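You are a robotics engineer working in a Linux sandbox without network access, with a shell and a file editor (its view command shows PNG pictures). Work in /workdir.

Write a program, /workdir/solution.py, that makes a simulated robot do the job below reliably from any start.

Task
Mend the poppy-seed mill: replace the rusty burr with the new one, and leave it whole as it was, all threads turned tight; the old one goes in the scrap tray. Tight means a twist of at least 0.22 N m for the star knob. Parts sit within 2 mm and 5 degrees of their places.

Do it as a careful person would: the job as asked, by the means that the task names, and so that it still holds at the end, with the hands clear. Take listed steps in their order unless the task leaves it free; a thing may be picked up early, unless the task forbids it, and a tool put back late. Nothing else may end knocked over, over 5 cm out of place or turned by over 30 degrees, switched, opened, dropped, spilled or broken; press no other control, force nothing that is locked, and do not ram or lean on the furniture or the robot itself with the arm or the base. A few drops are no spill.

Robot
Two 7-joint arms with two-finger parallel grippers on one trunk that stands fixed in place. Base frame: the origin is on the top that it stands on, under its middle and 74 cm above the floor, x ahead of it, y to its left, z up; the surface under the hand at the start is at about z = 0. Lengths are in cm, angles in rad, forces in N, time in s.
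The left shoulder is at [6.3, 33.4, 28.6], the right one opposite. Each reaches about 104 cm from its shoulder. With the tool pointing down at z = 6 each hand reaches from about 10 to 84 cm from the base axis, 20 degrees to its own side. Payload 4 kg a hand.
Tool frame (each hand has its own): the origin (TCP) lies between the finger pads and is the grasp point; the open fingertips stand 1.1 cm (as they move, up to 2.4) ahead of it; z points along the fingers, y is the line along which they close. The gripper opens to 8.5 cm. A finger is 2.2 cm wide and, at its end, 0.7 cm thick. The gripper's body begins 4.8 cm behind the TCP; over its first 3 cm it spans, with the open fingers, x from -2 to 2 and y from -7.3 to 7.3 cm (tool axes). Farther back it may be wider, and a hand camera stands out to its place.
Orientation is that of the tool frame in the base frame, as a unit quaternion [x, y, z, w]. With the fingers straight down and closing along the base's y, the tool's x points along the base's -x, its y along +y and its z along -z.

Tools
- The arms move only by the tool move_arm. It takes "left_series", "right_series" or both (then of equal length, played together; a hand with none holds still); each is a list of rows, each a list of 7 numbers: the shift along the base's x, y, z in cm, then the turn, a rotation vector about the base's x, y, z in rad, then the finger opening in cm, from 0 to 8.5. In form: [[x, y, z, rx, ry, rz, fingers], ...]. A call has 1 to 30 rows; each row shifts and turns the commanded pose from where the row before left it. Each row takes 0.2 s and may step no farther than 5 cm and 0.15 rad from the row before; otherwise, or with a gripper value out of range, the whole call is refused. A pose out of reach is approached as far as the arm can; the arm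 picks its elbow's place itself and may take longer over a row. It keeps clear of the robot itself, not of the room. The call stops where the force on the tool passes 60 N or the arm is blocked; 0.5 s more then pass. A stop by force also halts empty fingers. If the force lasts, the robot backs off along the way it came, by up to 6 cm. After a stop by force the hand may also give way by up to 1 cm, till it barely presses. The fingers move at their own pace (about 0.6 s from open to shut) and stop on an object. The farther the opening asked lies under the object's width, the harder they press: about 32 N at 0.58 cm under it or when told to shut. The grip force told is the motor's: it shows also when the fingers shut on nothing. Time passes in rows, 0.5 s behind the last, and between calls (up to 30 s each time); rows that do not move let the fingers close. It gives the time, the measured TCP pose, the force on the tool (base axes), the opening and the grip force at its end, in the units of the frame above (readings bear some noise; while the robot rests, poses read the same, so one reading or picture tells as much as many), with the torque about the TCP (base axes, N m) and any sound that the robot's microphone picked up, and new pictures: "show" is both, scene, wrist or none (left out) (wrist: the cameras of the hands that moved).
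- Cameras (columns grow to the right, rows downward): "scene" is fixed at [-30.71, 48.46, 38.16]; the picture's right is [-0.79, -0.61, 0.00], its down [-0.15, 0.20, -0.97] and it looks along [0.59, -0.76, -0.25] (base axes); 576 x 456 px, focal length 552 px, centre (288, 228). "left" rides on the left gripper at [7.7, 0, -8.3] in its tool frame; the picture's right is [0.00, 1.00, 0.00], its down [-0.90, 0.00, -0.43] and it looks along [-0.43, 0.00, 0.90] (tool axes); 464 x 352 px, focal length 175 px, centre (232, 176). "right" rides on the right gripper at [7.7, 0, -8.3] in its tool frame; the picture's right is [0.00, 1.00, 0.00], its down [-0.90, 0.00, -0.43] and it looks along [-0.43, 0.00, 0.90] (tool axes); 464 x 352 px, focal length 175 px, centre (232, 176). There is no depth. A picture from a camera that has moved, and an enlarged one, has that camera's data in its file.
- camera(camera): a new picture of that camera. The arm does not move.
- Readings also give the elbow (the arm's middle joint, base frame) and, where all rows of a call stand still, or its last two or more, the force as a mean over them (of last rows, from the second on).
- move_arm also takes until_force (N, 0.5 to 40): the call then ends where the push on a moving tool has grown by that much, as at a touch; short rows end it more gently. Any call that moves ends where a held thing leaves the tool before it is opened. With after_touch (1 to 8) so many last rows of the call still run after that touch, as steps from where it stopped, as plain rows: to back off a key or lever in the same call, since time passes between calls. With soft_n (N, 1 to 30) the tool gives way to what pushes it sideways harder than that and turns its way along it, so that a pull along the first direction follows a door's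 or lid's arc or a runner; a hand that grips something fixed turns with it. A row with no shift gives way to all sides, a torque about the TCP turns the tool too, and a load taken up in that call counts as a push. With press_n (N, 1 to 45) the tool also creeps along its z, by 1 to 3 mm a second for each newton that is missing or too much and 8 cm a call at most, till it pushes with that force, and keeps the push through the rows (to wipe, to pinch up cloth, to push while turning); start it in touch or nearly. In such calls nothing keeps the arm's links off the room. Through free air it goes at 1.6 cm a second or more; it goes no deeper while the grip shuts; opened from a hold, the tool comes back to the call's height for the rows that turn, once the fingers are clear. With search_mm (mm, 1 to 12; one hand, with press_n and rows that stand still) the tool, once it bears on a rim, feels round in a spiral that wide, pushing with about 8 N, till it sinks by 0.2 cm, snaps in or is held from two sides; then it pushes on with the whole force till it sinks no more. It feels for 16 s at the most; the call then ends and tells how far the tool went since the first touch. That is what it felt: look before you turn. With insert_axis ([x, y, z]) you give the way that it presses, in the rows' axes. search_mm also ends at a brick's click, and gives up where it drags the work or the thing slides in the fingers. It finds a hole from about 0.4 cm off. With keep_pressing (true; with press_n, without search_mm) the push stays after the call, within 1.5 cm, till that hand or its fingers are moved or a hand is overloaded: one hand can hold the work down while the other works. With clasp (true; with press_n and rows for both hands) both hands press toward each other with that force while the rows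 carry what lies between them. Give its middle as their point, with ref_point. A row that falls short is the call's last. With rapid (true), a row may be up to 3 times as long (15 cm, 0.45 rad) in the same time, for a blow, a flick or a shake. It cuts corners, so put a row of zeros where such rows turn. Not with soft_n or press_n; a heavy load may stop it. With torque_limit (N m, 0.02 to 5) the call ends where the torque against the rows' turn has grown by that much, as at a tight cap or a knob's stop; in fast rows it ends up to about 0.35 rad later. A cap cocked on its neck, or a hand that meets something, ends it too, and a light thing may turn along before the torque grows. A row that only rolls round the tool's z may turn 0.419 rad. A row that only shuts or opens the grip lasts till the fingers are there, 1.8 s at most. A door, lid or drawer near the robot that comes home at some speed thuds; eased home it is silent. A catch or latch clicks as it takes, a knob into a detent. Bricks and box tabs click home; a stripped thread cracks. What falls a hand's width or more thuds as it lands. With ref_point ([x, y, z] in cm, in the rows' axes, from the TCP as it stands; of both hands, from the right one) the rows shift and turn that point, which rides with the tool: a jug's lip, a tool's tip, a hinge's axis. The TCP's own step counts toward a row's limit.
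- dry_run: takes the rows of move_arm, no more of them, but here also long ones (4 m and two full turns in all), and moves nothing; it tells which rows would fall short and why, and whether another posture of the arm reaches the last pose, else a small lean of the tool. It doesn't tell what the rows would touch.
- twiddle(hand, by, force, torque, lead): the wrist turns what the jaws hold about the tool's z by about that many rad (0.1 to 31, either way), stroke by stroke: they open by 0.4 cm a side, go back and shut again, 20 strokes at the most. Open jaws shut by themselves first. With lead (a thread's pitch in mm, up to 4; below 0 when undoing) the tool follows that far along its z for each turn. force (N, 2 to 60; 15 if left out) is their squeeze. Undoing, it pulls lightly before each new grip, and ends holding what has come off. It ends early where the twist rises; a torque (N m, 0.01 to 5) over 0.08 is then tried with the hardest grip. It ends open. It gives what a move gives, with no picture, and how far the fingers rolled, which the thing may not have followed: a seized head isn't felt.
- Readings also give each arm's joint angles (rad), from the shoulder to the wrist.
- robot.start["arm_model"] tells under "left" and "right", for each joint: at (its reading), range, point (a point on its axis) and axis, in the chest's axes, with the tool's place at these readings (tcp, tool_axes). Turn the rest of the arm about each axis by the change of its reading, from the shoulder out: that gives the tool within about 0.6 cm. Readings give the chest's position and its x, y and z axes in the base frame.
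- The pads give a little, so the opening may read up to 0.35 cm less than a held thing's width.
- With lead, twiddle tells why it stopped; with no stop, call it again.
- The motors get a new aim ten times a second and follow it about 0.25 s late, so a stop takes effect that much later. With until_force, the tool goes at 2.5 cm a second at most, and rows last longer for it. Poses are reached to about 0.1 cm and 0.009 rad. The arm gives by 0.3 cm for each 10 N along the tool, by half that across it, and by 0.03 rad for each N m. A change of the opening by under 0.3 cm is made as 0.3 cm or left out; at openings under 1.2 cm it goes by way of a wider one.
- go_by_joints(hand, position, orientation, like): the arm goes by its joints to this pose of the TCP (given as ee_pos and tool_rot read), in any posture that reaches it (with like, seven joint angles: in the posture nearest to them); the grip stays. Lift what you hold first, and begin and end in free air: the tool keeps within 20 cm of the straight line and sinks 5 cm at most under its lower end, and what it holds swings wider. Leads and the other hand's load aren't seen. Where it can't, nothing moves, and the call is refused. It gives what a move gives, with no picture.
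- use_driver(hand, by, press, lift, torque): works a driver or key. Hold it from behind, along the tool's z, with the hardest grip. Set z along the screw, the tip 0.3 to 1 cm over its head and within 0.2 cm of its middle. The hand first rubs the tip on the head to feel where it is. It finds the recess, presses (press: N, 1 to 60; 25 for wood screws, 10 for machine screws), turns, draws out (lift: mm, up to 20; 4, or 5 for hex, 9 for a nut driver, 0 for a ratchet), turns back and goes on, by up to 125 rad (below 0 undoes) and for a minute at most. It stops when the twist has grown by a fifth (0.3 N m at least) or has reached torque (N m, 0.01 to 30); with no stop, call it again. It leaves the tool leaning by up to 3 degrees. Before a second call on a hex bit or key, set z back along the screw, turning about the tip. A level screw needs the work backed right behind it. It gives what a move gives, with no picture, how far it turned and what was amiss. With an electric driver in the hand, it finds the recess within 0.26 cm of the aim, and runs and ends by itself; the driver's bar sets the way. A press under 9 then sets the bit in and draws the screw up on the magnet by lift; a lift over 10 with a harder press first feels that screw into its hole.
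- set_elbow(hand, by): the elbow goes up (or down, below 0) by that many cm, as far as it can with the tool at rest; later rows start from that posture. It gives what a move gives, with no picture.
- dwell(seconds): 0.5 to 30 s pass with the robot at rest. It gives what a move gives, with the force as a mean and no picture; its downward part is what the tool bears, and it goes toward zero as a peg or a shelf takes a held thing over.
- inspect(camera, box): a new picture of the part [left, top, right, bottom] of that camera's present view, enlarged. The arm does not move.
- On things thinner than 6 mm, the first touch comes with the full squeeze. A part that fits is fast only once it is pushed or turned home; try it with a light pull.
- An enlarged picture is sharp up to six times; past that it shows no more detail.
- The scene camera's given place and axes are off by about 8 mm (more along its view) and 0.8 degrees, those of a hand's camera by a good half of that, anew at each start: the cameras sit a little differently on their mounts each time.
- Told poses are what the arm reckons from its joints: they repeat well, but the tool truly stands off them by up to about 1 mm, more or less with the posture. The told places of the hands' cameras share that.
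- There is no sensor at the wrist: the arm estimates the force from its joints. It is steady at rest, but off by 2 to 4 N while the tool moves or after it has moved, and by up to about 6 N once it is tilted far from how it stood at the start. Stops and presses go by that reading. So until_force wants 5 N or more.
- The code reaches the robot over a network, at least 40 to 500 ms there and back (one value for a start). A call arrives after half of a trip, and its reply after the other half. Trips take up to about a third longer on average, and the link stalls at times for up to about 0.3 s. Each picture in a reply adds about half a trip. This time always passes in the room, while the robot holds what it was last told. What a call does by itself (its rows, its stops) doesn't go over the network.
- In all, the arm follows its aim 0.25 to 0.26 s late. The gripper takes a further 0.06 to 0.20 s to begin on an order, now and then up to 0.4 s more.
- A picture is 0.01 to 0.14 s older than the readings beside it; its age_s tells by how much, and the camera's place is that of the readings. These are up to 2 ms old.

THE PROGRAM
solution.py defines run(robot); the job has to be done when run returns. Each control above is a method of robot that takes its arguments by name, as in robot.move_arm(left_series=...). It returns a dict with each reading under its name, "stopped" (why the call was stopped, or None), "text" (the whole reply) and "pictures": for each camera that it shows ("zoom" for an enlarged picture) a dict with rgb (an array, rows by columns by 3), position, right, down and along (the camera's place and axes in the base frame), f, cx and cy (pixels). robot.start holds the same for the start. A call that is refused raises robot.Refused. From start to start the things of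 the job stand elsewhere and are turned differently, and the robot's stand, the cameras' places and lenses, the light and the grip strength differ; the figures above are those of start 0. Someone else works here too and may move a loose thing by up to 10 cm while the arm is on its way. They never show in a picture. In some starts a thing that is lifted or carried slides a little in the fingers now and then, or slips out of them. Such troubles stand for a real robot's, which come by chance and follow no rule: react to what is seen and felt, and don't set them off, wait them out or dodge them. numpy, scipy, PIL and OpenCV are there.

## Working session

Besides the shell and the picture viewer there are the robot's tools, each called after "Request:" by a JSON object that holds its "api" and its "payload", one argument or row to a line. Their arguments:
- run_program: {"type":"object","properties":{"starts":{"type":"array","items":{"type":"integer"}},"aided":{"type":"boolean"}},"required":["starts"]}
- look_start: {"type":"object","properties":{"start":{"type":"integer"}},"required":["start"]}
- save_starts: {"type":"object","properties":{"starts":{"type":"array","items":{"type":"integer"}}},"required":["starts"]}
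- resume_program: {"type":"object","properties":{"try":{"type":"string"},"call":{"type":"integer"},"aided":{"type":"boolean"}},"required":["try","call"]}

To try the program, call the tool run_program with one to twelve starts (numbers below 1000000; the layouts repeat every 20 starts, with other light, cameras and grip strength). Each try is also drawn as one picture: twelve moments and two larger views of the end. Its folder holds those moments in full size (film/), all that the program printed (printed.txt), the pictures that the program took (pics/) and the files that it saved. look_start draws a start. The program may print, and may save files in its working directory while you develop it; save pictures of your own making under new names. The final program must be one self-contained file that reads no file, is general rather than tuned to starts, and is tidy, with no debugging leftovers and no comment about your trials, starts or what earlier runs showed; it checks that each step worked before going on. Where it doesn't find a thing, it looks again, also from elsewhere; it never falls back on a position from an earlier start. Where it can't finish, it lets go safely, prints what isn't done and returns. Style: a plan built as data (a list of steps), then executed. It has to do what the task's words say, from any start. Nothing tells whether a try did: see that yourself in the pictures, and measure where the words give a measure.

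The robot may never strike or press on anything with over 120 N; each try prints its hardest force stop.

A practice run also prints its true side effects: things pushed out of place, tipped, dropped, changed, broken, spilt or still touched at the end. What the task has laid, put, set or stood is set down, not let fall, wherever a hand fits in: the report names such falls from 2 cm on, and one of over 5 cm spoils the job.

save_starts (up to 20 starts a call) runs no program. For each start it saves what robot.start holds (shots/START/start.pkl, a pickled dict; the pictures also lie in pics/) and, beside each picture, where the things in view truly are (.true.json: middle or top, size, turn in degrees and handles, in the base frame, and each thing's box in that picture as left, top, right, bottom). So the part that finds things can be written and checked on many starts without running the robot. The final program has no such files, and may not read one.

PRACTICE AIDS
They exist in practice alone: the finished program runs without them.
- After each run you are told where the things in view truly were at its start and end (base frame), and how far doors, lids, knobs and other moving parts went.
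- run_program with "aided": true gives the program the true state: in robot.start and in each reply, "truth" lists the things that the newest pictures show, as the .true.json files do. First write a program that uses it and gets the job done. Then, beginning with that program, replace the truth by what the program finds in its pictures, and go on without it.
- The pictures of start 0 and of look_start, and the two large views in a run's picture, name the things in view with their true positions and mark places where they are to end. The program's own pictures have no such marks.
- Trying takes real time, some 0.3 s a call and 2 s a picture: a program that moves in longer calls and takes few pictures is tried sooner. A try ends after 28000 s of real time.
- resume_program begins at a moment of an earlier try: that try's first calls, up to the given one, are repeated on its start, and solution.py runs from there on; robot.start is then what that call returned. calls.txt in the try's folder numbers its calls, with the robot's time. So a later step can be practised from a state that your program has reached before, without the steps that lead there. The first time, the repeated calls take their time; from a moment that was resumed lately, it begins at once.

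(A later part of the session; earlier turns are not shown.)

```bash
cd /workdir; cat my/src/00_head.py my/src/60_job.py | cut -c1-130 | head -330
```

```text
"""Mends the poppy-seed mill: takes it apart, scraps the rusty burr, and builds it up with the new one."""
from collections import Counter
from contextlib import suppress
from dataclasses import dataclass, replace
from functools import cached_property
from itertools import product
from operator import attrgetter, itemgetter

import cv2
import numpy as np
from scipy import ndimage
from scipy.optimize import least_squares
from scipy.spatial.transform import Rotation



# ---------------------------------------------------------------- taking hold of a part
# A grip is the frame of a part in the tool frame.

LEAN_RANGE = np.radians([-28, 57])  # beyond these the hand's body would meet the table
RIGHTING_LEANS = np.radians([-28, -10, 0, 30, 57])
SPARE_LEANS = {0.0: 1.0, BURR_LEAN: 2.0, -0.45: 2.5}  # for tight places, each with what is against it
HOVER = 7.0                         # how far over the table a part is carried to or from it
OVER_SPINDLE = SPINDLE_TOP + 3.0    # and the height of its underside on the way to or from the spindle


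def by_the_waist(part, frame):
    """Whether a part is taken as when it stands. That holds too for the hopper tipped onto its crank."""
    return frame.tilt < (1.0 if part is HOPPER else TOPPLED)


def grip_width(part, frame):
    return (part.waist if by_the_waist(part, frame) else part.belt)[1]


def grip_poses(part, frame, threaded):
    """The ways to take a part as it lies: poses that give the same grip, and what is against that grip."""
    if not by_the_waist(part, frame):
        return righting_poses(part, frame)
    height, width, below = part.waist
    lowest = frame.outer((height - (below if threaded else min(below, height - 0.1))) * UP)
    sides = [([frame.heading], -1), ([frame.heading + np.pi], 1)] if part is HOPPER else [(HEADINGS, 0)]
    leans = {part.lean: 0.0} if threaded else {**SPARE_LEANS, part.lean: 0.0}
    return [(pose_at(lowest, headings, lean + side * frame.tilt, (-1.1 * np.sign(lean), 0, tip_ahead(width))), cost)
            for (headings, side), (lean, cost) in product(sides, leans.items())]


def righting_poses(part, frame):
    """The ways to take a toppled part; the more upright the hand can then set it down, the better."""
    height, width, least_angle = part.belt
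    ahead = np.arctan2(*frame.axes[1::-1, 2]) + (HEADINGS if frame.tilt > np.pi - TOPPLED else np.zeros(1))
    ways = []
    for back, skew, lean in product((0, np.pi), (0, -0.45, 0.45), RIGHTING_LEANS):
        if abs(angle := wrap(lean + frame.tilt * np.cos(back))) >= least_angle:
            tilt_left = abs(angle - np.clip(angle, *LEAN_RANGE))
            poses = pose_at(frame.outer(height * UP), ahead + back + skew, lean, (0, 0, tip_ahead(width) - 0.6))
            ways.append((poses, 4 * tilt_left + 0.5 * abs(lean) + 10 * abs(skew)))
    return ways


def upright_lean(grip):
    """The lean of the hand at which a part stands upright, or as nearly so as can be."""
    return np.clip(np.arctan2(grip.axes[0, 2], -grip.axes[2, 2]), *LEAN_RANGE)


def resting_poses(part, grip, places, headings):
    """The poses in which a part stands on these places."""
    lean = upright_lean(grip)
    middle = grip.outer(part.shape.middle * UP)
    depth = ((middle - grip.outer(part.shape.skin)) @ (np.sin(lean), 0, -np.cos(lean))).max()
    return pose_at(places + depth * UP, headings, lean, middle)


# ---------------------------------------------------------------- the job

TIGHT = 0.4  # N m, with a good margin over what is asked
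DOWN = [0, 0, -1]
PAST_THE_LOAD = (2, 0, 20)  # a point of the tool frame that the hand's camera sees beside what the hand holds


class Job:
    """The steps of the job. Each looks first where things are, so that it can be begun again after a mishap."""

    ATTEMPTS = 10
    CALIBRATION_LOOKS = ((-2.0, 0.0, 27), (0.0, 0.0, 25), (2.0, 0.0, 27), (0.7, 0.72, 25))  # heading, lean, height

    def __init__(self, robot):
        self.mishaps = (Trouble, robot.Refused)
        self.bench = Bench()
        self.crew = Crew(robot, self.bench)
        self.eyes = {arm: Eye(arm, self.bench) for arm in self.crew.arms}
        self.failed_grips = []

    @property
    def arm(self):
        return self.crew.arm

    @property
    def eye(self):
        return self.eyes[self.arm]

    def carry_out(self, step):
        """Tries a step till it is done; tells whether it is."""
        for _ in range(self.ATTEMPTS):
            try:
                step.action(self, *step.things)
                return True
            except self.mishaps as mishap:
                print(f"{step.words}: {mishap}")
                self.free_hand()
        return False

    def free_hand(self):
        """Leaves the hand at work empty and in free air, with what it held set down."""
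        load = self.bench.with_riders(self.arm)[1:]
        with suppress(*self.mishaps):
            if self.arm.holds and load and self.bench.knows(MILL) and self.crew.back_out(pace=0.5, until_force=10):
                self.set_down(load[0], self.over_table)
        with suppress(*self.mishaps):
            if self.arm.holds:
                self.crew.free_height = max(self.crew.free_height, self.arm.pose[2])
                self.arm.rise(-self.arm.pose[2], pace=0.4, until_force=6)
        for part in self.bench.with_riders(self.arm)[1:]:
            self.bench.lose(part)
        with suppress(*self.mishaps):
            if self.arm.opening == 0:
                self.arm.set_fingers(min(max(self.arm.width, 4.0) + 1.6, Arm.OPEN))
                self.arm.dwell(2.0)
            self.crew.back_out(pace=1.0)

    # -- looking

    def look_down_on(self, place):
        self.arm.opening = Arm.OPEN
        poses = [pose_at(place * (1, 1, 0) + height * UP, HEADINGS[::2], 0.35, self.eye.offset.place)
                 for height in (38, 48)]
        stops = self.crew.choose([[self.crew.free_stop(np.concatenate(poses), np.repeat([0, 1.0], len(poses[0])))]])
        self.crew.go(self.arm, stops)

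    def look_round(self, thing):
        """Looks from all sides at what stands round a thing."""
        for k in range(3):
            with suppress(NoWay):
                self.look_down_on(self.bench.frame(thing).place + 10 * flat(k * 2 * np.pi / 3))
                self.eye.overview()

    def viewpoints(self, thing):
        """Yields cameras to search with: all that are over the table, then one hand's at place after place."""
        last = self.bench.whereabouts(thing)
        if last is None:
            yield [eye for arm, eye in self.eyes.items() if arm not in self.crew.resting]
        near = [] if last is None else [last.place + 13 * flat(k * 2 * np.pi / 3) * (k > 0) for k in range(4)]
        for place in near + [np.array([x, y, 0]) for y in (0, -22, 22, -44, 44) for x in (18, 42)]:
            with suppress(Trouble):
                self.look_down_on(place)
                yield [self.eye]

    def locate(self, thing):
        """Searches for a thing whose place isn't known; the longer it takes, the less clear a sighting will do."""
        if self.bench.carrier(thing) is MILL:
            thing = MILL
        if self.bench.knows(thing):
            return
        best = Sighting()
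        for looks, eyes in enumerate(self.viewpoints(thing)):
            best = best_of([best, *(eye.scan(thing) for eye in eyes)])
            if best.merit > max(SURE - 0.02 * looks, FAIR):
                self.bench.put(thing, best.frame, best.carrier)
                return
        raise Trouble(f"the {thing.name} can't be found")

    def calibrate(self):
        """Looks at the mill from all sides to learn how the camera of the hand at work sits on its mount."""
        sightings, swing = [], np.linspace(-0.9, 0.9, 7)
        self.arm.opening = Arm.OPEN
        for turn, lean, height in self.CALIBRATION_LOOKS:
            place = self.bench.frame(MILL).place
            headings = np.arctan2(*(place - self.arm.shoulder)[1::-1]) + turn + swing
            with suppress(NoWay):
                self.crew.go(self.arm, [self.crew.free_stop(pose_at(place + height * UP, headings, lean), abs(swing))])
                self.eye.overview()
                sightings.append(self.eye.see(MILL))
        self.eye.calibrate(sightings)
        self.eye.see(MILL)

    # -- where a part can be brought

    def loaded_stop(self, part, grip, poses, among=(), extra_cost=0.0):
        tips = finger_balls(part.waist[1]) + part.balls(grip)
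        return Stop(np.stack(poses, 1), tips, self.bench.posts([part]), self.bench.posts([part, *among]), extra_cost)

    def over_table(self, part, grip):
        spots, costs = self.bench.free_spots(part, self.crew.awkwardness())
        headings = HEADINGS[::2]
        poses = resting_poses(part, grip, np.repeat(spots, len(headings), 0), np.tile(headings, len(spots)))
        return self.loaded_stop(part, grip, [raised(poses, HOVER), poses], extra_cost=np.repeat(costs, len(headings)))

    def over_tray(self, part, grip):
        poses = resting_poses(part, grip, self.bench.frame(TRAY).outer(TRAY_FLOOR * UP), HEADINGS)
        lookouts = pose_at(self.bench.frame(TRAY).place, HEADINGS, upright_lean(grip), PAST_THE_LOAD)
        return self.loaded_stop(part, grip, [lookouts, at_height(poses, lookouts[:, 2]), poses])

    def over_spindle(self, part, grip):
        if abs(upright_lean(grip) - part.lean) > 0.25:
            raise NoWay(f"the {part.name} can't go on the spindle in this grip")
        headings = self.threading_heading(part, grip, HEADINGS)
        turns = {NEW_BURR: (0, -TOOTH, 1.5 * TOOTH), KNOB: (0, -3.0)}.get(part, (0,))
        poses = [self.spindle_pose(grip, part.seat, headings + turn) for turn in turns]
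        return self.loaded_stop(part, grip, [self.spindle_pose(grip, OVER_SPINDLE, headings), *poses],
                                among=self.bench.with_riders(MILL))

    def threading_heading(self, part, grip, near):
        """The hand's heading that has the crank, or a burr's teeth, standing as they stood at first."""
        if not part.keyed:
            return near
        in_hand = tool_frame(np.array([0, 0, 0, 0, upright_lean(grip)])).times(grip).heading
        on_mill = self.bench.frame(MILL).heading + self.bench.first_headings.get(part.seat, 0.0)
        return near + wrap(on_mill - in_hand - near, part.keyed)

    def spindle_pose(self, grip, height, heading):
        return pose_at(self.bench.frame(MILL).outer(height * UP), heading, upright_lean(grip), grip.place)

    # -- handling a part

    def reach_for(self, part, destination=None):
        """Brings open fingers round a part, in a way that lets the hand go on to a destination."""
        self.locate(MILL)
        self.locate(part)
        stops = self.crew.choose(list(self.plans_for(part, destination)))
        if not self.eye.calibrated:
            self.calibrate()
        self.arm.opening = min(grip_width(part, self.bench.frame(part)) + 2.1, Arm.OPEN)
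        self.crew.go(self.arm, stops)
        threaded = self.bench.carrier(part) is MILL
        if threaded:
            self.eye.see(MILL)
        pose = self.aim_at(part, within=2.5)
        above = at_height(pose, self.arm.pose[2])
        if not (self.arm.move_to(above) and self.arm.move_to(pose, pace=0.5, until_force=12)):
            self.give_up_grip(part, pose)
            raise Trouble(f"the fingers meet something on the way down to the {part.name}")
        self.arm.settle_at(pose if threaded else self.aim_at(part, within=0.8))

    def plans_for(self, part, destination):
        frame, threaded = self.bench.frame(part), self.bench.carrier(part) is MILL
        lift = OVER_SPINDLE - frame.place[2] if threaded else HOVER
        work_posts = self.bench.posts(self.bench.with_riders(MILL) if threaded else [part])
        tips = finger_balls(grip_width(part, frame) + 1.5)
        for poses, cost in grip_poses(part, frame, threaded):
            for failed in self.failed_grips:
                cost = cost + 4.0 * (np.abs(pose_offsets(poses, failed)) < (3, 3, 3, 0.6, 0.2)).all(1)
            stops = [Stop(np.stack([raised(poses, lift), poses, raised(poses, lift)], 1), tips, self.bench.posts(),
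                          work_posts, cost)]
            with suppress(NoWay):
                yield stops + [destination(part, tool_frame(poses[0]).inverse().times(frame))] if destination else stops

    def aim_at(self, part, within):
        """Looks at a part, and gives the pose for taking it that is most like the hand's present one."""
        self.eye.see(part)
        ways = grip_poses(part, self.bench.frame(part), self.bench.carrier(part) is MILL)
        offsets = pose_offsets(np.concatenate([poses for poses, _ in ways]), self.arm.pose)
        offset = offsets[np.abs(offsets[:, 3:]).sum(1).argmin()]
        if np.hypot(*offset[:2]) > within or np.abs(offset[3:]).sum() > 0.35:
            raise Trouble(f"the {part.name} has moved")
        return self.arm.pose + offset

    def give_up_grip(self, part, pose):
        """Notes that a part is better taken another way, and that it has to be looked for anew."""
        self.failed_grips.append(pose)
        if self.bench.carrier(part) is None:
            self.bench.lose(part)

    def take(self, part, destination):
        self.reach_for(part, destination)
        frame, screwed = self.bench.frame(part), part is KNOB and self.bench.carrier(part) is MILL
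        grip = self.arm.tool.inverse().times(frame)
        if screwed:
            self.unscrew()
        else:
            self.arm.set_fingers(0)
        if not self.arm.holds or abs(self.arm.width - grip_width(part, frame)) > 0.6:
            self.give_up_grip(part, self.arm.pose)
            raise Trouble(f"the fingers didn't shut on the {part.name}")
        self.bench.put(part, self.arm.tool.times(grip), self.arm)
        if not self.crew.back_out(pace=0.5, until_force=15):
            raise Trouble(f"the {part.name} doesn't lift off")

    def unscrew(self):
        effort = dict(force=20)
        for _ in range(8):
            self.arm.twiddle(by=-31, lead=-THREAD_PITCH, **effort)
            if "come off" in (self.arm.stopped or ""):
                return
            if self.arm.stopped:
                effort = dict(force=45, torque=2 * TIGHT)
        raise Trouble("the star knob doesn't come off")

    def bring(self, part, destination, landmark=None):
        """Carries a part to a destination, following the landmark that it depends on if that has moved."""
        for _ in range(3):
            self.crew.go(self.arm, [destination(part, self.bench.own_frame(part))])
            expected = landmark and self.bench.frame(landmark).place
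            self.eye.see(part)
            if not landmark or np.hypot(*(self.eye.see(landmark).frame.place - expected)[:2]) < 2.0:
                return
        raise Trouble(f"the {landmark.name} keeps moving")

    def set_down(self, part, destination, landmark=None):
        self.bring(part, destination, landmark)
        place = self.bench.frame(landmark).place if landmark else self.bench.frame(part).outer(part.shape.middle * UP)
        place = np.array([*place[:2], self.bench.floor(place)])
        pose = resting_poses(part, self.bench.own_frame(part), place, self.arm.pose[3])
        self.arm.move_to(at_height(pose, self.arm.pose[2]))
        self.arm.move_to(raised(pose, 1.5), pace=0.5, until_force=8)
        if self.arm.move_to(raised(pose, -0.8), pace=0.15, until_force=6) or self.arm.tool.place[2] > pose[2] + 1.2:
            self.bench.tops[cell_of(place)] = 3
            raise Trouble(f"the {part.name} doesn't touch down where it should")
        self.let_go(part, None)

    def let_go(self, part, carrier):
        """Opens the fingers, draws the hand back and looks how the part has been left."""
        self.bench.put(part, self.bench.frame(part), carrier)
        self.arm.set_fingers(min(self.arm.width + 1.5, Arm.OPEN))
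        self.crew.back_out(pace=1.5)
        if carrier:
            self.eye.see(carrier)
        if self.bench.frame(part).tilt < TOPPLED:
            self.eye.see(part)
        else:
            self.bench.lose(part)
```

```bash
cd /workdir; cat my/src/00_head.py my/src/60_job.py | tail -n +331
```

```text
            self.locate(part)

    # -- putting a part on the spindle

    def underside(self, part):
        return self.bench.frame(part).place[2]

    def lower(self, part, height, pace, force):
        """Lowers a part's underside to a height; tells whether it got there without a touch."""
        gap = self.underside(part) - height
        return gap < 0.05 or self.arm.rise(-gap, pace=pace, until_force=force)

    def centre_over_spindle(self, part):
        for gap in (1.5, 0.5):
            grip = self.bench.own_frame(part)
            heading = self.threading_heading(part, grip, self.arm.pose[3])
            self.arm.settle_at(self.spindle_pose(grip, SPINDLE_TOP - part.mouth + gap, heading), grip.place)
            if gap > 1:
                self.eye.see(part)

    def slide_on(self, part):
        """Lowers a part down the spindle, feeling round for the way on wherever it catches."""
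        for height, pace, force in ((SPINDLE_TOP - part.mouth - 1.2, 0.15, 6), (part.seat + 1.2, 0.4, 10)):
            catches = 0
            while not self.lower(part, height, pace, force):
                if (catches := catches + 1) > 2:
                    raise Trouble(f"the {part.name} sticks on the spindle")
                self.arm.play(np.array([self.arm.pose] * 3), press_n=8, search_mm=3, insert_axis=DOWN)

    def turn(self, part, turns, **options):
        """Turns a part about its own axis, by one amount after another."""
        grip, (*_, heading, lean) = self.bench.own_frame(part), self.arm.pose
        steps = np.concatenate([np.full(count := 1 + int(abs(turn) / 0.13), turn / count) for turn in turns])
        self.arm.follow(pose_at(self.arm.aim.outer(grip.place), heading + steps.cumsum(), lean, grip.place), **options)

    def bed_down(self, part):
        """Lowers a part till it bears, and rocks it home; gives the height at which its underside is then seen."""
        if self.lower(part, part.seat - 0.8, pace=0.1, force=6):
            raise Trouble(f"nothing bears the {part.name} where it should sit")
        self.turn(part, (0.05, -0.1, 0.05), turn_pace=0.02, press_n=6, insert_axis=DOWN)
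        self.eye.see(part)
        return self.underside(part)

    def feel_for_hexagon(self, part):
        """Tries the burr tooth by tooth, and then in between, till it sits lower one way than another."""
        def level_at(teeth):
            self.arm.rise(0.8, pace=0.4)
            self.turn(part, [wrap(first + teeth * TOOTH - self.bench.frame(part).heading)])
            return self.bed_down(part)

        first = self.bench.frame(part).heading
        levels = {0: self.underside(part)}
        for teeth in (1, -1, -0.5, 0.5, 1.5):
            levels[teeth] = level_at(teeth)
            lowest, seated = min(levels, key=levels.get), max(levels.values()) - 0.2
            if levels[lowest] < seated and (lowest == teeth or level_at(lowest) < seated):
                return
        raise Trouble(f"the {part.name} doesn't drop over the hexagon")

    def start_thread(self, part):
        """Turns the knob on under a light push, and tries with a light pull that it has caught."""
        if self.lower(part, SPINDLE_TOP - 0.8, pace=0.1, force=5):
            raise Trouble(f"the {part.name} misses the spindle")
        for _ in range(3):
            self.turn(part, [-1.0], press_n=6)
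        before = self.arm.tool.place[2]
        self.arm.rise(0.5, pace=0.1)
        caught = self.arm.tool.place[2] < before + 0.15
        self.arm.rise(-0.3, pace=0.1)
        if not caught:
            raise Trouble(f"the {part.name} hasn't caught the thread")

    # -- the steps

    def survey(self):
        for arm in sorted(self.crew.arms, key=lambda arm: abs(arm.pose[1])):
            swing = np.linspace(-0.6, 0.6, 5)
            poses = pose_at((24, 21 * arm.side, 38), swing - arm.side * np.pi / 2, 0.26)
            self.crew.go(arm, [self.crew.free_stop(poses, 2 * abs(swing))])
        for eye in self.eyes.values():
            eye.overview()
        for thing in (MILL, TRAY, NEW_BURR):
            self.locate(thing)
        self.look_down_on(self.bench.frame(MILL).place)
        for thing in (MILL, HOPPER, KNOB):
            self.eye.see(thing)

    def set_aside(self, part):
        self.locate(MILL)
        self.locate(part)
        if not self.bench.stands_free(part):
            self.shift(part)

    def shift(self, part):
        try:
            self.take(part, self.over_table)
        except NoWay:
            self.look_round(part)
            raise
        self.set_down(part, self.over_table)
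        if not self.bench.stands_free(part):
            raise Trouble(f"the {part.name} doesn't stand on the table")

    def deliver(self, part, destination):
        """Takes a part for a destination, by way of a handier place if no hand can do both."""
        try:
            self.take(part, destination)
        except NoWay:
            self.shift(part)
            self.take(part, destination)

    def scrap(self, part):
        self.locate(TRAY)
        self.deliver(part, self.over_tray)
        self.set_down(part, self.over_tray, TRAY)
        if not self.bench.in_tray(part):
            raise Trouble(f"the {part.name} doesn't lie in the tray")

    def put_on(self, part):
        self.set_aside(part)
        self.deliver(part, self.over_spindle)
        self.bring(part, self.over_spindle, MILL)
        self.centre_over_spindle(part)
        if part is KNOB:
            self.start_thread(part)
        else:
            self.slide_on(part)
            self.bed_down(part)
            if part is NEW_BURR:
                self.feel_for_hexagon(part)
            if self.underside(part) > part.seat + 0.3:
                raise Trouble(f"the {part.name} doesn't go down to its seat")
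        self.let_go(part, MILL)

    def tighten(self, part):
        self.locate(part)
        if self.bench.carrier(part) is not MILL:
            self.put_on(part)
        self.reach_for(part)
        for _ in range(8):
            self.arm.twiddle(by=31, lead=THREAD_PITCH, force=20, torque=TIGHT)
            if self.arm.stopped:
                break
        verdict = self.arm.stopped or "it keeps turning"
        self.let_go(part, MILL)
        if "torque asked for" not in verdict:
            raise Trouble(verdict)
        if self.underside(part) > part.seat + 0.3:
            raise Trouble(f"the {part.name} binds before it is down")

    def check_scrap(self, part):
        self.locate(TRAY)
        self.look_down_on(self.bench.frame(TRAY).place)
        self.eye.see(TRAY)
        self.locate(part)
        self.eye.see(part)
        if not self.bench.in_tray(part):
            self.scrap(part)

    def stand_back(self):
        for arm in self.crew.arms:
            self.crew.rest(arm)


@dataclass(frozen=True)
class Step:
    words: str
    action: callable
    things: tuple = ()


PLAN = [
    Step("find the mill, the scrap tray and the new burr", Job.survey),
    Step("unscrew the star knob and set it aside", Job.set_aside, (KNOB,)),
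    Step("set the brass collar aside", Job.set_aside, (COLLAR,)),
    Step("set the hopper aside", Job.set_aside, (HOPPER,)),
    Step("lay the rusty burr in the scrap tray", Job.scrap, (OLD_BURR,)),
    Step("seat the new burr", Job.put_on, (NEW_BURR,)),
    Step("put the hopper back", Job.put_on, (HOPPER,)),
    Step("put the brass collar back", Job.put_on, (COLLAR,)),
    Step("start the star knob on its thread", Job.put_on, (KNOB,)),
    Step("turn the star knob tight", Job.tighten, (KNOB,)),
    Step("check that the rusty burr lies in the tray", Job.check_scrap, (OLD_BURR,)),
    Step("draw the hands clear", Job.stand_back),
]


def run(robot):
    job = Job(robot)
    for number, step in enumerate(PLAN):
        if not job.carry_out(step):
            job.carry_out(PLAN[-1])
            print("Not done: " + "; ".join(undone.words for undone in PLAN[number:-1] or [step]))
            return
    print("The mill is mended.")
```

```bash
cd /workdir; cat my/src/54_bench.py my/src/56_eye.py
```

```text
# ---------------------------------------------------------------- what is known of the table

TALLEST = 27       # what hasn't been seen yet is taken to stand this high
TOPPLED = 0.35     # a part that leans by more than this doesn't stand
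ORIGIN = Frame.at((0, 0, 0))


class Bench:
    """Where the things of the job are, and how high anything else may stand."""

    def __init__(self):
        self.places = {part: (MILL, Frame.at(part.seat * UP)) for part in (OLD_BURR, HOPPER, COLLAR, KNOB)}
        self.last_seen = {}
        self.first_headings = {}  # for each seat on the mill, how the part first seen there was turned
        self.tops = np.full(ROOM_SHAPE[:2], TALLEST)

    def carrier(self, thing):
        """The mill or the arm that a thing rides on, if any."""
        return self.places.get(thing, (None,))[0]

    def knows(self, thing):
        return thing in self.places and (self.carrier(thing) is not MILL or MILL in self.places)

    def frame_of(self, carrier):
        return ORIGIN if carrier is None else self.frame(MILL) if carrier is MILL else carrier.tool

    def own_frame(self, thing):
        """Where a thing is on its carrier."""
        return self.places[thing][1]

    def frame(self, thing):
        return self.frame_of(self.carrier(thing)).times(self.own_frame(thing))

    def put(self, thing, frame, carrier=None):
        if carrier is None:
            self.tops[np.linalg.norm(CELLS - frame.place[:2], axis=-1) < 1.3 * thing.patch[2] + 2.5] = 0
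            if frame.tilt < TOPPLED:
                frame = Frame.at((*frame.place[:2], self.floor(frame.place) * isinstance(thing, Part)), frame.heading)
        self.places[thing] = carrier, self.frame_of(carrier).inverse().times(frame)

    def lose(self, thing):
        if self.knows(thing):
            self.last_seen[thing] = self.frame(thing)
        self.places.pop(thing, None)

    def whereabouts(self, thing):
        """Where a thing is or was last, if it has ever been seen."""
        return self.frame(thing) if self.knows(thing) else self.last_seen.get(thing)

    def with_riders(self, thing):
        return [thing, *(part for part in self.places if self.carrier(part) is thing)]

    def body(self, thing):
        return [(thing.shape, ORIGIN), *((part.shape, self.own_frame(part)) for part in self.with_riders(thing)[1:])]

    def others(self, but):
        return [thing for thing in self.places if thing not in but and self.knows(thing)]

    def solids(self, but):
        return [(thing.shape, self.frame(thing)) for thing in self.others(but)]

    def posts(self, but=()):
        """Upright cylinders round all that isn't in a hand."""
        return [(x, y, radius, z + radius) for thing in self.others(but) if self.carrier(thing) in (None, MILL)
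                for x, y, z, radius in thing.balls(self.frame(thing))]

    def floor(self, place):
        """The height at which a loose part lies at a place."""
        for thing, half_x, half_y, height in ((TRAY, 5.5, 4.75, TRAY_FLOOR), (MILL, 7.5, 7.5, BOARD_TOP)):
            if self.knows(thing) and (np.abs(self.frame(thing).inner(place)[:2]) < (half_x, half_y)).all():
                return DISH_FLOOR if thing is MILL and np.hypot(*self.frame(MILL).inner(place)[:2]) < 5.5 else height
        return 0.0

    def stands_free(self, part):
        frame = self.frame(part)
        return self.carrier(part) is None and frame.tilt < TOPPLED and self.floor(frame.place) == 0

    def in_tray(self, part):
        return self.carrier(part) is None and self.floor(self.frame(part).outer(part.shape.middle)) == TRAY_FLOOR

    def carve(self, view):
        """Nothing stands as high as a point through which the bare table shows."""
        bare = cv2.erode(view.colours["table"], np.ones((3, 3)))
        for level in range(TALLEST):
            pixels = view.pixels(np.dstack([CELLS, np.full(ROOM_SHAPE[:2], level)]))
            free = (view.sample(bare, pixels) > 0.6) & view.covers(pixels)
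            self.tops[free] = np.minimum(self.tops[free], level)

    def table(self):
        """The cells of the table: the least rectangle round the bare part."""
        labels, count = ndimage.label(ndimage.binary_opening(self.tops == 0, iterations=2))
        if count == 0:
            return np.ones(ROOM_SHAPE[:2], bool)
        bare = np.argwhere(labels == np.bincount(labels[labels > 0]).argmax())
        corners = cv2.boxPoints(cv2.minAreaRect(bare[:, ::-1].astype(np.float32)))
        return cv2.fillConvexPoly(np.zeros(ROOM_SHAPE[:2], np.uint8), np.round(corners).astype(np.int32), 1) > 0

    def heights(self):
        return self.tops * self.table()

    def free_spots(self, part, awkwardness, count=5):
        """Places near the mill where a part can stand with room round it, and how unhandy each is."""
        room = ndimage.distance_transform_edt(self.tops == 0)
        for thing in self.others([part]):
            spare = 4.0 if thing in (NEW_BURR, TRAY) else 0.0
            for x, y, _, radius in thing.balls(self.frame(thing)):
                room = np.minimum(room, np.linalg.norm(CELLS - (x, y), axis=-1) - radius - spare)
        cost = (awkwardness + 0.03 * np.linalg.norm(CELLS - self.frame(MILL).place[:2], axis=-1)
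                + 0.2 * np.maximum(1.3 * part.patch[2] + 4 - room, 0)
                + 0.1 * np.maximum(14 - ndimage.distance_transform_edt(self.table()), 0))
        cost[room < part.patch[2] + 1.5] = np.inf
        spots, costs = [], []
        while len(spots) < count and np.isfinite(cost.min()):
            spots.append(np.append(CELLS.reshape(-1, 2)[cost.argmin()], 0.0))
            costs.append(cost.min())
            cost[np.linalg.norm(CELLS - spots[-1][:2], axis=-1) < 8] = np.inf
        if not spots:
            raise Trouble(f"there is no room for the {part.name}")
        return np.array(spots), np.array(costs) - costs[0]


# ---------------------------------------------------------------- looking for the things

FAIR, SURE, PLAIN = 0.3, 0.55, 0.75  # merits of a fit
BY_CHANCE = 0.85                     # discount on a toppled part: of its many ways to lie, one may fit anything
# How far a thing may be from where it is expected: along, then about, the base's axes.
STANDING = np.array([1.0, 1.0, 0.02, 0.002, 0.002, 0.3])
LYING = np.array([1.0, 1.0, 0.15, 0.08, 0.08, 0.3])
THREADED = np.array([0.1, 0.1, 0.4, 0.002, 0.002, 0.3])
GRIPPED = np.array([0.2, 0.2, 0.5, 0.012, 0.012, 0.1])
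PINCHED = np.array([0.5, 0.5, 0.3, 0.08, 0.08, 0.15])
ASKEW_CAMERA = np.array([0, 0, 0.5, 0.01, 0.01, 0])


@dataclass
class Sighting:
    merit: float = 0.0
    frame: Frame = None
    carrier: object = None
    view: View = None


def best_of(sightings):
    return max(sightings, key=attrgetter("merit"))


def turned(frame, period):
    """A frame turned about the vertical in steps of 10 degrees, through all that looks different."""
    return [frame.moved(0, angle * UP) for angle in np.arange(0, period - 0.01, np.pi / 18)] or [frame]


def toppled(thing, place, floor):
    """The frames in which a thing may lie toppled with its middle over a place."""
    frames = []
    for tilt, spin in thing.rests:
        for heading in np.radians(np.arange(0, 360 if tilt < 180 else 1, 15)):
            frame = Frame.at((0, 0, 0), heading, *np.radians([tilt, spin]))
            middle, lowest = frame.outer(thing.shape.middle * UP), frame.outer(thing.shape.skin)[:, 2].min()
            frames.append(frame.moved((*(place - middle)[:2], floor - lowest)))
    return frames


class Eye:
    """A hand's camera, and what is made out in its pictures."""

    MAX_ZOOM = 6

    def __init__(self, arm, bench):
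        self.arm, self.bench = arm, bench
        self.mount, self.calibrated, self.table_colour = np.zeros(6), False, None
        self.first_picture = arm.robot.start["pictures"][arm.name]
        self.lens = View(self.first_picture, self.mount, None, [])
        self.offset = arm.tool.inverse().times(self.lens.told)

    def view(self, picture, subjects):
        blockers = [(hand_shape(self.arm.width), self.arm.tool), *self.bench.solids(but=subjects)]
        return View(picture, self.mount, self.table_colour, blockers)

    def overview(self):
        """A whole picture. The first one, taken over the table, tells the table's colour."""
        picture = self.arm.robot.camera(camera=self.arm.name)["pictures"][self.arm.name]
        if self.table_colour is None:
            view = self.view(picture, ())
            pixels = view.pixels(level_shifts(18, 1) + (26, 0, 0))
            self.table_colour = np.median(view.sample(view.smooth, pixels[view.covers(pixels)][None])[0], 0)
            self.bench.carve(self.view(self.first_picture, ()))
        view = self.view(picture, ())
        self.bench.carve(view)
        return view

    def close_up(self, thing, middle, margin):
        """An enlarged picture of a thing, with a margin of so many cm round it."""
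        self.lens.camera = self.arm.tool.times(self.offset)
        axes = self.lens.camera.axes.T
        corners = middle + (thing.shape.reach * 0.9 + margin) * np.vstack([axes, -axes])
        pixels = np.clip(self.lens.pixels(corners), 0, self.lens.size)
        half = self.lens.size / 2 * np.clip((np.ptp(pixels, axis=0) / self.lens.size).max(), 1 / self.MAX_ZOOM, 0.95)
        centre = np.clip((pixels.min(0) + pixels.max(0)) / 2, half, self.lens.size - half)
        reply = self.arm.robot.inspect(camera=self.arm.name, box=[int(v) for v in (*(centre - half), *(centre + half))])
        return self.view(reply["pictures"]["zoom"], self.bench.with_riders(thing))

    def sight(self, view, thing, guesses, shifts, leeway, carrier=None):
        leeway = leeway + (0 if self.calibrated else ASKEW_CAMERA)
        frame, merit = recognise(view, self.bench.body(thing), guesses, shifts, leeway)
        return Sighting(merit, turned_to_teeth(view, frame) if thing in (OLD_BURR, NEW_BURR) else frame, carrier, view)

    def close_up_at(self, thing, frame, margin):
        return self.close_up(thing, frame.outer(thing.shape.middle), margin)

    def sight_loose(self, thing):
        """Looks for a thing on the table just where it was."""
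        frame, shifts = self.bench.frame(thing), level_shifts(1.2, 0.12)
        view = self.close_up_at(thing, frame, 1.5)
        if frame.tilt >= TOPPLED:
            return self.sight(view, thing, [frame], shifts / 3, LYING)
        sighting = self.sight(view, thing, [frame], shifts, STANDING)
        if sighting.merit < PLAIN and thing.shape.period:
            return best_of([sighting, self.sight_standing(view, thing, frame.place, shifts)])
        return sighting

    def sight_standing(self, view, thing, spot, shifts):
        """Looks for a thing that stands near a spot, however it is turned."""
        heading = (self.bench.whereabouts(thing) or ORIGIN).heading - thing.shape.period / 2
        rough = self.sight(view, thing, turned(Frame.at(spot, heading), thing.shape.period), shifts, STANDING)
        guesses = turned(rough.frame.moved(0, (heading - rough.frame.heading) * UP), thing.shape.period)
        return best_of([rough, self.sight(view, thing, guesses, level_shifts(0.2, 0.1), STANDING)])

    def sight_threaded(self, part):
        """Looks for a part on the spindle."""
        seat = Frame.at(self.bench.frame(MILL).outer(part.seat * UP))
        view = self.close_up(part, seat.outer(part.shape.middle * UP), 1.0 + np.hypot(*part.shape.middle[:2]))
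        sighting = self.sight(view, part, turned(seat, part.shape.period), np.arange(0, 0.9, 0.2)[:, None] * UP,
                              THREADED, MILL)
        height = sighting.frame.place[2] - part.seat
        sighting.frame = Frame.at(seat.place + UP * height * (height > 0.3 and self.calibrated), sighting.frame.heading)
        return sighting

    def sight_held(self, part):
        """Looks for a part between the fingers."""
        frame = self.bench.frame(part)
        guesses = turned(frame, part.shape.period) if part is KNOB and frame.tilt < TOPPLED else [frame]
        return self.sight(self.close_up_at(part, frame, 1.0), part, guesses, np.arange(-1, 0.35, 0.1)[:, None] * UP,
                          GRIPPED if frame.tilt < TOPPLED else PINCHED, self.arm)

    def scan(self, thing):
        """Looks for a thing in all of the present view."""
        best = self.sight_threaded(thing) if self.fits_on_spindle(thing) else Sighting()
        view = self.overview()
        places = likely_places(view, thing, self.bench.whereabouts(thing))
        for place in [place for place in places if self.may_lie_at(thing, place, view)][:4]:
            if best.merit < PLAIN:
                best = best_of([best, self.sight_near(thing, place)])
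        return best

    def fits_on_spindle(self, thing):
        """Whether the parts that it rests on, and no others, are on the mill."""
        if not isinstance(thing, Part) or not self.bench.knows(MILL):
            return False
        below = [part.seat for part in self.bench.with_riders(MILL)[1:] if part is not thing]
        return sorted(below) == [part.seat for part in (OLD_BURR, HOPPER, COLLAR) if part.seat < thing.seat]

    def may_lie_at(self, thing, place, view):
        """Whether a place is on the table, in plain sight, and taken neither by the robot nor by another part."""
        hand, tool = view.blockers[0]
        taken = [(self.arm.shoulder * (x, y, 0), 4 + thing.patch[2]) for x, y in ((0, 0), (1, 1), (1, -1))]
        taken += [(self.bench.frame(part).place, 0.7 * part.patch[2]) for part in self.bench.others([thing])
                  if isinstance(part, Part) and self.bench.carrier(part) is None]
        return (self.bench.table()[cell_of(place)]
                and not hand.hides(tool.inner(place[None]), tool.inner(view.camera.place))[0]
                and all(np.hypot(*(middle - place)[:2]) > radius for middle, radius in taken))

    def sight_near(self, thing, place):
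        """Looks for a thing, standing or toppled, round a place where its colour showed."""
        _, height, radius = thing.patch
        reach = 0.8 + 0.4 * radius
        view = self.close_up(thing, place + height * UP, reach + 1)
        shifts = level_shifts(reach, reach / 12)
        sightings = [Sighting()]
        may_have_fallen = thing.rests and self.bench.whereabouts(thing)
        for floor in (0.0, TRAY_FLOOR, BOARD_TOP, DISH_FLOOR) if may_have_fallen else (0.0,):
            spot = place + floor * (view.camera.place - place - height * UP) / (view.camera.place[2] - height)
            if floor == self.bench.floor(spot) or not may_have_fallen:
                sightings.append(self.sight_standing(view, thing, spot, shifts))
                if may_have_fallen and sightings[-1].merit < PLAIN:
                    sightings.append(self.sight(view, thing, toppled(thing, spot, floor), shifts, LYING))
        for sighting in sightings[1:]:
            sighting.merit *= standing_out(view, self.bench.body(thing), sighting.frame)
        best = best_of(sightings)
        return replace(best, merit=BY_CHANCE * best.merit) if best.merit and best.frame.tilt >= TOPPLED else best

    def see(self, thing):
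        """Measures anew where a thing is. Raises Trouble where it doesn't show."""
        carrier = self.bench.carrier(thing)
        look = self.sight_held if carrier is self.arm else self.sight_threaded if carrier else self.sight_loose
        sighting = look(thing)
        if carrier is None and sighting.merit < SURE and (elsewhere := self.scan(thing)).merit > SURE:
            sighting = elsewhere
        before = self.bench.frame(thing)
        moved = np.hypot(*(sighting.frame.place - before.place)[:2]) > (0.3 if before.tilt < TOPPLED else 1.0)
        if sighting.merit < (SURE if carrier is None and self.calibrated and moved else FAIR):
            if carrier is not self.arm:
                self.bench.lose(thing)
            raise Trouble(f"the {thing.name} doesn't show where it should")
        self.bench.put(thing, sighting.frame, sighting.carrier)
        if sighting.carrier is MILL:
            self.bench.first_headings.setdefault(thing.seat, self.bench.own_frame(thing).heading)
        return sighting

    def calibrate(self, sightings):
        """Finds how the camera sits on its mount from several sightings of the mill."""
        if len(sightings) < 2:
            raise Trouble("there are too few views of the mill")
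        mount, quality = calibrate([s.view for s in sightings], self.bench.body(MILL), [s.frame for s in sightings])
        if quality < FAIR:
            raise Trouble("the views of the mill don't agree")
        self.mount, self.calibrated = mount, True
```

```bash
cd /workdir; cat runs/026_start931/printed.txt | head -20; echo ----; cat my/src/58_crew.py my/src/42_arm.py
```

```text
seat the new burr: the right hand finds no way
The mill is mended.
----


# ---------------------------------------------------------------- getting the hands about

HEADINGS = np.radians(np.arange(0, 360, 15))
HIGH = 40.0  # a height from which an arm may go by its joints


class NoWay(Trouble):
    """No arm gets to a place."""


class Crew:
    """Both arms: which of them is at work, and how it gets to where it is needed."""

    EASY = 2.0  # the cost of a route that needs no bettering

    def __init__(self, robot, bench):
        self.bench = bench
        self.arms = [Arm(robot, "left"), Arm(robot, "right")]
        self.arm, self.resting = self.arms[0], set()
        self.free_height = 0.0
        self.setbacks = Counter()  # how often each arm has been stopped on its way

    def other(self, arm):
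        return self.arms[arm is self.arms[0]]

    def free_stop(self, poses, extra_cost=0.0):
        return Stop(np.array(poses)[:, None], finger_balls(Arm.OPEN), self.bench.posts(), extra_cost=extra_cost)

    def room(self, arms_in_the_way=()):
        balls = [rod_balls(start, end, radius, int(np.linalg.norm(np.subtract(start, end))) + 2)
                 for start, end, radius in MAST_RODS]
        balls += [rod_balls(arm.shoulder, arm.chain.points[0], 5.5, 15) for arm in self.arms]
        balls += [arm.chain.balls(arm.joints[None], finger_balls(arm.width))[0] for arm in arms_in_the_way]
        return Room(self.bench.heights(), np.concatenate(balls))

    def awkwardness(self):
        """For each cell of the table, how much speaks against working there."""
        reaches = [np.linalg.norm(CELLS - arm.shoulder[:2], axis=-1) for arm in self.arms]
        elbow_room = self.room().distance[:, :, 14]
        return (0.2 * np.maximum(13 - elbow_room, 0) + 0.06 * np.maximum(21 - elbow_room, 0)
                + sum(0.1 * np.maximum(30 - reach, 0) + 0.03 * np.maximum(reach - 58, 0) for reach in reaches))

    def route(self, arm, planner, stops):
        """The best route from the arm's present posture or, with an empty hand, from an easier one."""
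        routes = [planner.best([Route(0.0, arm.joints, arm.pose)], stops)]
        if not arm.holds and (routes[0] is None or routes[0].cost > self.EASY * len(stops)):
            postures = zip(*arm.chain.easy_postures(arm.shoulder + 42 * flat(-0.35 * arm.side) + HIGH * UP))
            routes.append(planner.best([Route(1.0, *posture, posture) for posture in postures], stops))
        return min(filter(None, routes), key=attrgetter("cost"), default=None)

    def way_up(self, arm, planner):
        """The way to where an arm may go by its joints: straight up at first, then levelling and drawing in."""
        start, stop = arm.pose, self.free_stop([arm.pose])
        top = at_height(start, max(HIGH, start[2])) * (1, 1, 1, 1, 0)
        inward = np.append(unit((arm.shoulder - start[:3]) * (1, 1, 0)), (0, 0))
        ways = np.array([[start, raised(start, share * (top - start)[2]), top + draw * inward]
                         for share, draw in product((1, 0.5, 0.25, 0), (0, 8, 16))])
        joints, cost = np.tile(arm.joints, (len(ways), 1)), 0.0
        for leg in (0, 1):
            joints, strain = planner.rehearse(joints, ways[:, leg], ways[:, leg + 1], stop, at_work=False)
            cost = cost + strain
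        return ways[cost.argmin(), 1:]

    def go(self, arm, stops):
        """Brings an arm to the first of the stops, in a way that suits the later ones."""
        planner = Planner(arm.chain, self.room([self.other(arm)]))
        route = self.route(arm, planner, stops)
        if route is None:
            raise NoWay(f"the {arm.name} hand finds no way")
        self.resting.discard(arm)
        self.free_height = 0.0
        way = route.way
        if route.fresh_start:
            arm.follow(self.way_up(arm, planner))
            arm.go_by_joints(*route.fresh_start)
            way = way + [0, 0, 0, 2 * np.pi * np.round((arm.pose[3] - route.fresh_start[1][3]) / (2 * np.pi)), 0]
        if not arm.follow(way):
            self.setbacks[arm] += 1
            raise Trouble(f"the {arm.name} hand was stopped: {arm.stopped}")
        self.free_height = way[-1, 2] if arm is self.arm else 0.0

    def back_out(self, **options):
        """Raises the hand at work to the height from which it came down; tells whether it got there."""
        by = self.free_height - self.arm.pose[2]
        return by < 0.1 or self.arm.rise(by, **options)

    def choose(self, plans):
        """Sets to work the arm that does best with any of the plans (lists of stops), and returns that plan."""
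        offers = []
        for arm in sorted(self.arms, key=lambda arm: arm is not self.arm):
            planner = Planner(arm.chain, self.room(self.resting - {arm}))
            for stops in plans:
                if route := self.route(arm, planner, stops):
                    cost = route.cost / len(stops) + 0.5 * (arm in self.resting) + self.setbacks[arm]
                    offers.append((cost, arm, stops))
            if self.other(arm) in self.resting and offers and min(offers, key=itemgetter(0))[0] < self.EASY:
                break
        if not offers:
            raise NoWay("neither hand finds a way")
        _, self.arm, stops = min(offers, key=itemgetter(0))
        self.rest(self.other(self.arm))
        return stops

    def rest(self, arm):
        if arm not in self.resting:
            self.go(arm, [self.free_stop(pose_at((32, 45 * arm.side, 40), HEADINGS[[0, 2, -2]]))])
            self.resting.add(arm)


# ---------------------------------------------------------------- driving an arm

class Trouble(Exception):
    """A step didn't go as it should."""


def tool_frame(pose):
    return Frame(pose[:3], tool_axes(pose))


class Arm:
    """One arm: its latest readings, the pose that it was last told, and its motions."""

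    MAX_ROWS = 30
    OPEN = 8.5

    def __init__(self, robot, name):
        self.robot, self.name = robot, name
        self.chain = Chain(robot.start["arm_model"][name], np.array(robot.start["chest position"]))
        self.shoulder = self.chain.points[0] * (1, 1, 0)
        self.side = np.sign(self.shoulder[1])
        self.opening = self.OPEN
        self.note(robot.start)
        self.aim = self.tool

    def note(self, reply):
        self.joints = np.array(reply[f"{self.name}_joint angles"])
        self.tool = Frame(np.array(reply[f"{self.name}_ee_pos"]),
                          Rotation.from_quat(reply[f"{self.name}_tool_rot"]).as_matrix())
        self.width = reply[f"{self.name}_gripper_width"]
        self.squeeze = reply[f"{self.name}_finger_force"]
        self.stopped = reply["stopped"]

    @property
    def pose(self):
        return pose_of(self.aim.place, self.aim.axes)

    @property
    def holds(self):
        return self.opening == 0 and self.width > 0.8 and self.squeeze > 5

    def follow(self, way, pace=3.0, turn_pace=0.13, **options):
        """Goes through poses whose headings run on from the present one; tells whether it got there."""
        poses = [self.pose]
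        for goal in way:
            start = poses[-1]
            count = max(np.linalg.norm(goal[:3] - start[:3]) / pace, np.linalg.norm(goal[3:] - start[3:]) / turn_pace)
            if count > 0.01 or len(way) == 1:
                poses.extend(np.linspace(start, goal, max(1, int(np.ceil(count - 1e-6))) + 1)[1:])
        return all(self.play(np.array(poses[first:first + self.MAX_ROWS]), **options)
                   for first in range(1, len(poses), self.MAX_ROWS))

    def play(self, poses, **options):
        """Makes one call with a row for each pose. Raises Trouble where the load is lost."""
        held = self.holds
        places = np.vstack([self.aim.place, poses[:, :3]])
        axes = np.concatenate([self.aim.axes[None], tool_axes(poses)])
        turns = Rotation.from_matrix(axes[1:] @ axes[:-1].transpose(0, 2, 1)).as_rotvec()
        rows = np.column_stack([np.diff(places, axis=0), turns, np.full(len(poses), self.opening)])
        self.note(self.robot.move_arm(**{f"{self.name}_series": rows.tolist()}, **options))
        if not self.stopped and "press_n" not in options and np.linalg.norm(self.tool.place - places[-1]) > 1.0:
            self.stopped = "it fell short"
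        self.aim = self.tool if self.stopped or "press_n" in options else Frame(places[-1], axes[-1])
        if held and (not self.holds or "left the tool" in (self.stopped or "")):
            raise Trouble("it slipped out of the fingers")
        return not self.stopped

    def move_to(self, pose, **options):
        heading = self.pose[3]
        return self.follow([np.array([*pose[:3], heading + wrap(pose[3] - heading), pose[4]])], **options)

    def rise(self, by, **options):
        return self.follow([raised(self.pose, by)], **options)

    def settle_at(self, pose, point=(0, 0, 0)):
        """Goes to a nearby pose in free air, and corrects what the readings show to be left at a point of the tool."""
        arrived = self.move_to(pose, pace=1.0)
        for _ in range(3):
            if not arrived or np.linalg.norm((self.tool.outer(point) - self.aim.outer(point)) * (1, 1, 0.5)) < 0.05:
                break
            turn = Rotation.from_matrix(self.tool.axes @ self.aim.axes.T).as_rotvec()
            self.aim = self.aim.moved(0.6 * (self.tool.place - self.aim.place), 0.6 * turn)
            arrived = self.move_to(pose)
        return arrived

    def set_fingers(self, opening):
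        self.opening = opening
        self.note(self.robot.move_arm(**{f"{self.name}_series": [[0, 0, 0, 0, 0, 0, opening]]}))

    def twiddle(self, **options):
        self.note(self.robot.twiddle(hand=self.name, **options))
        self.aim = self.tool
        self.opening = 0.0 if self.squeeze > 5 else self.width

    def go_by_joints(self, joints, pose):
        orientation = Rotation.from_matrix(tool_axes(pose)).as_quat()
        self.note(self.robot.go_by_joints(hand=self.name, position=pose[:3].tolist(), orientation=orientation.tolist(),
                                          like=joints.tolist()))
        self.aim = self.tool

    def dwell(self, seconds):
        self.note(self.robot.dwell(seconds=seconds))
```

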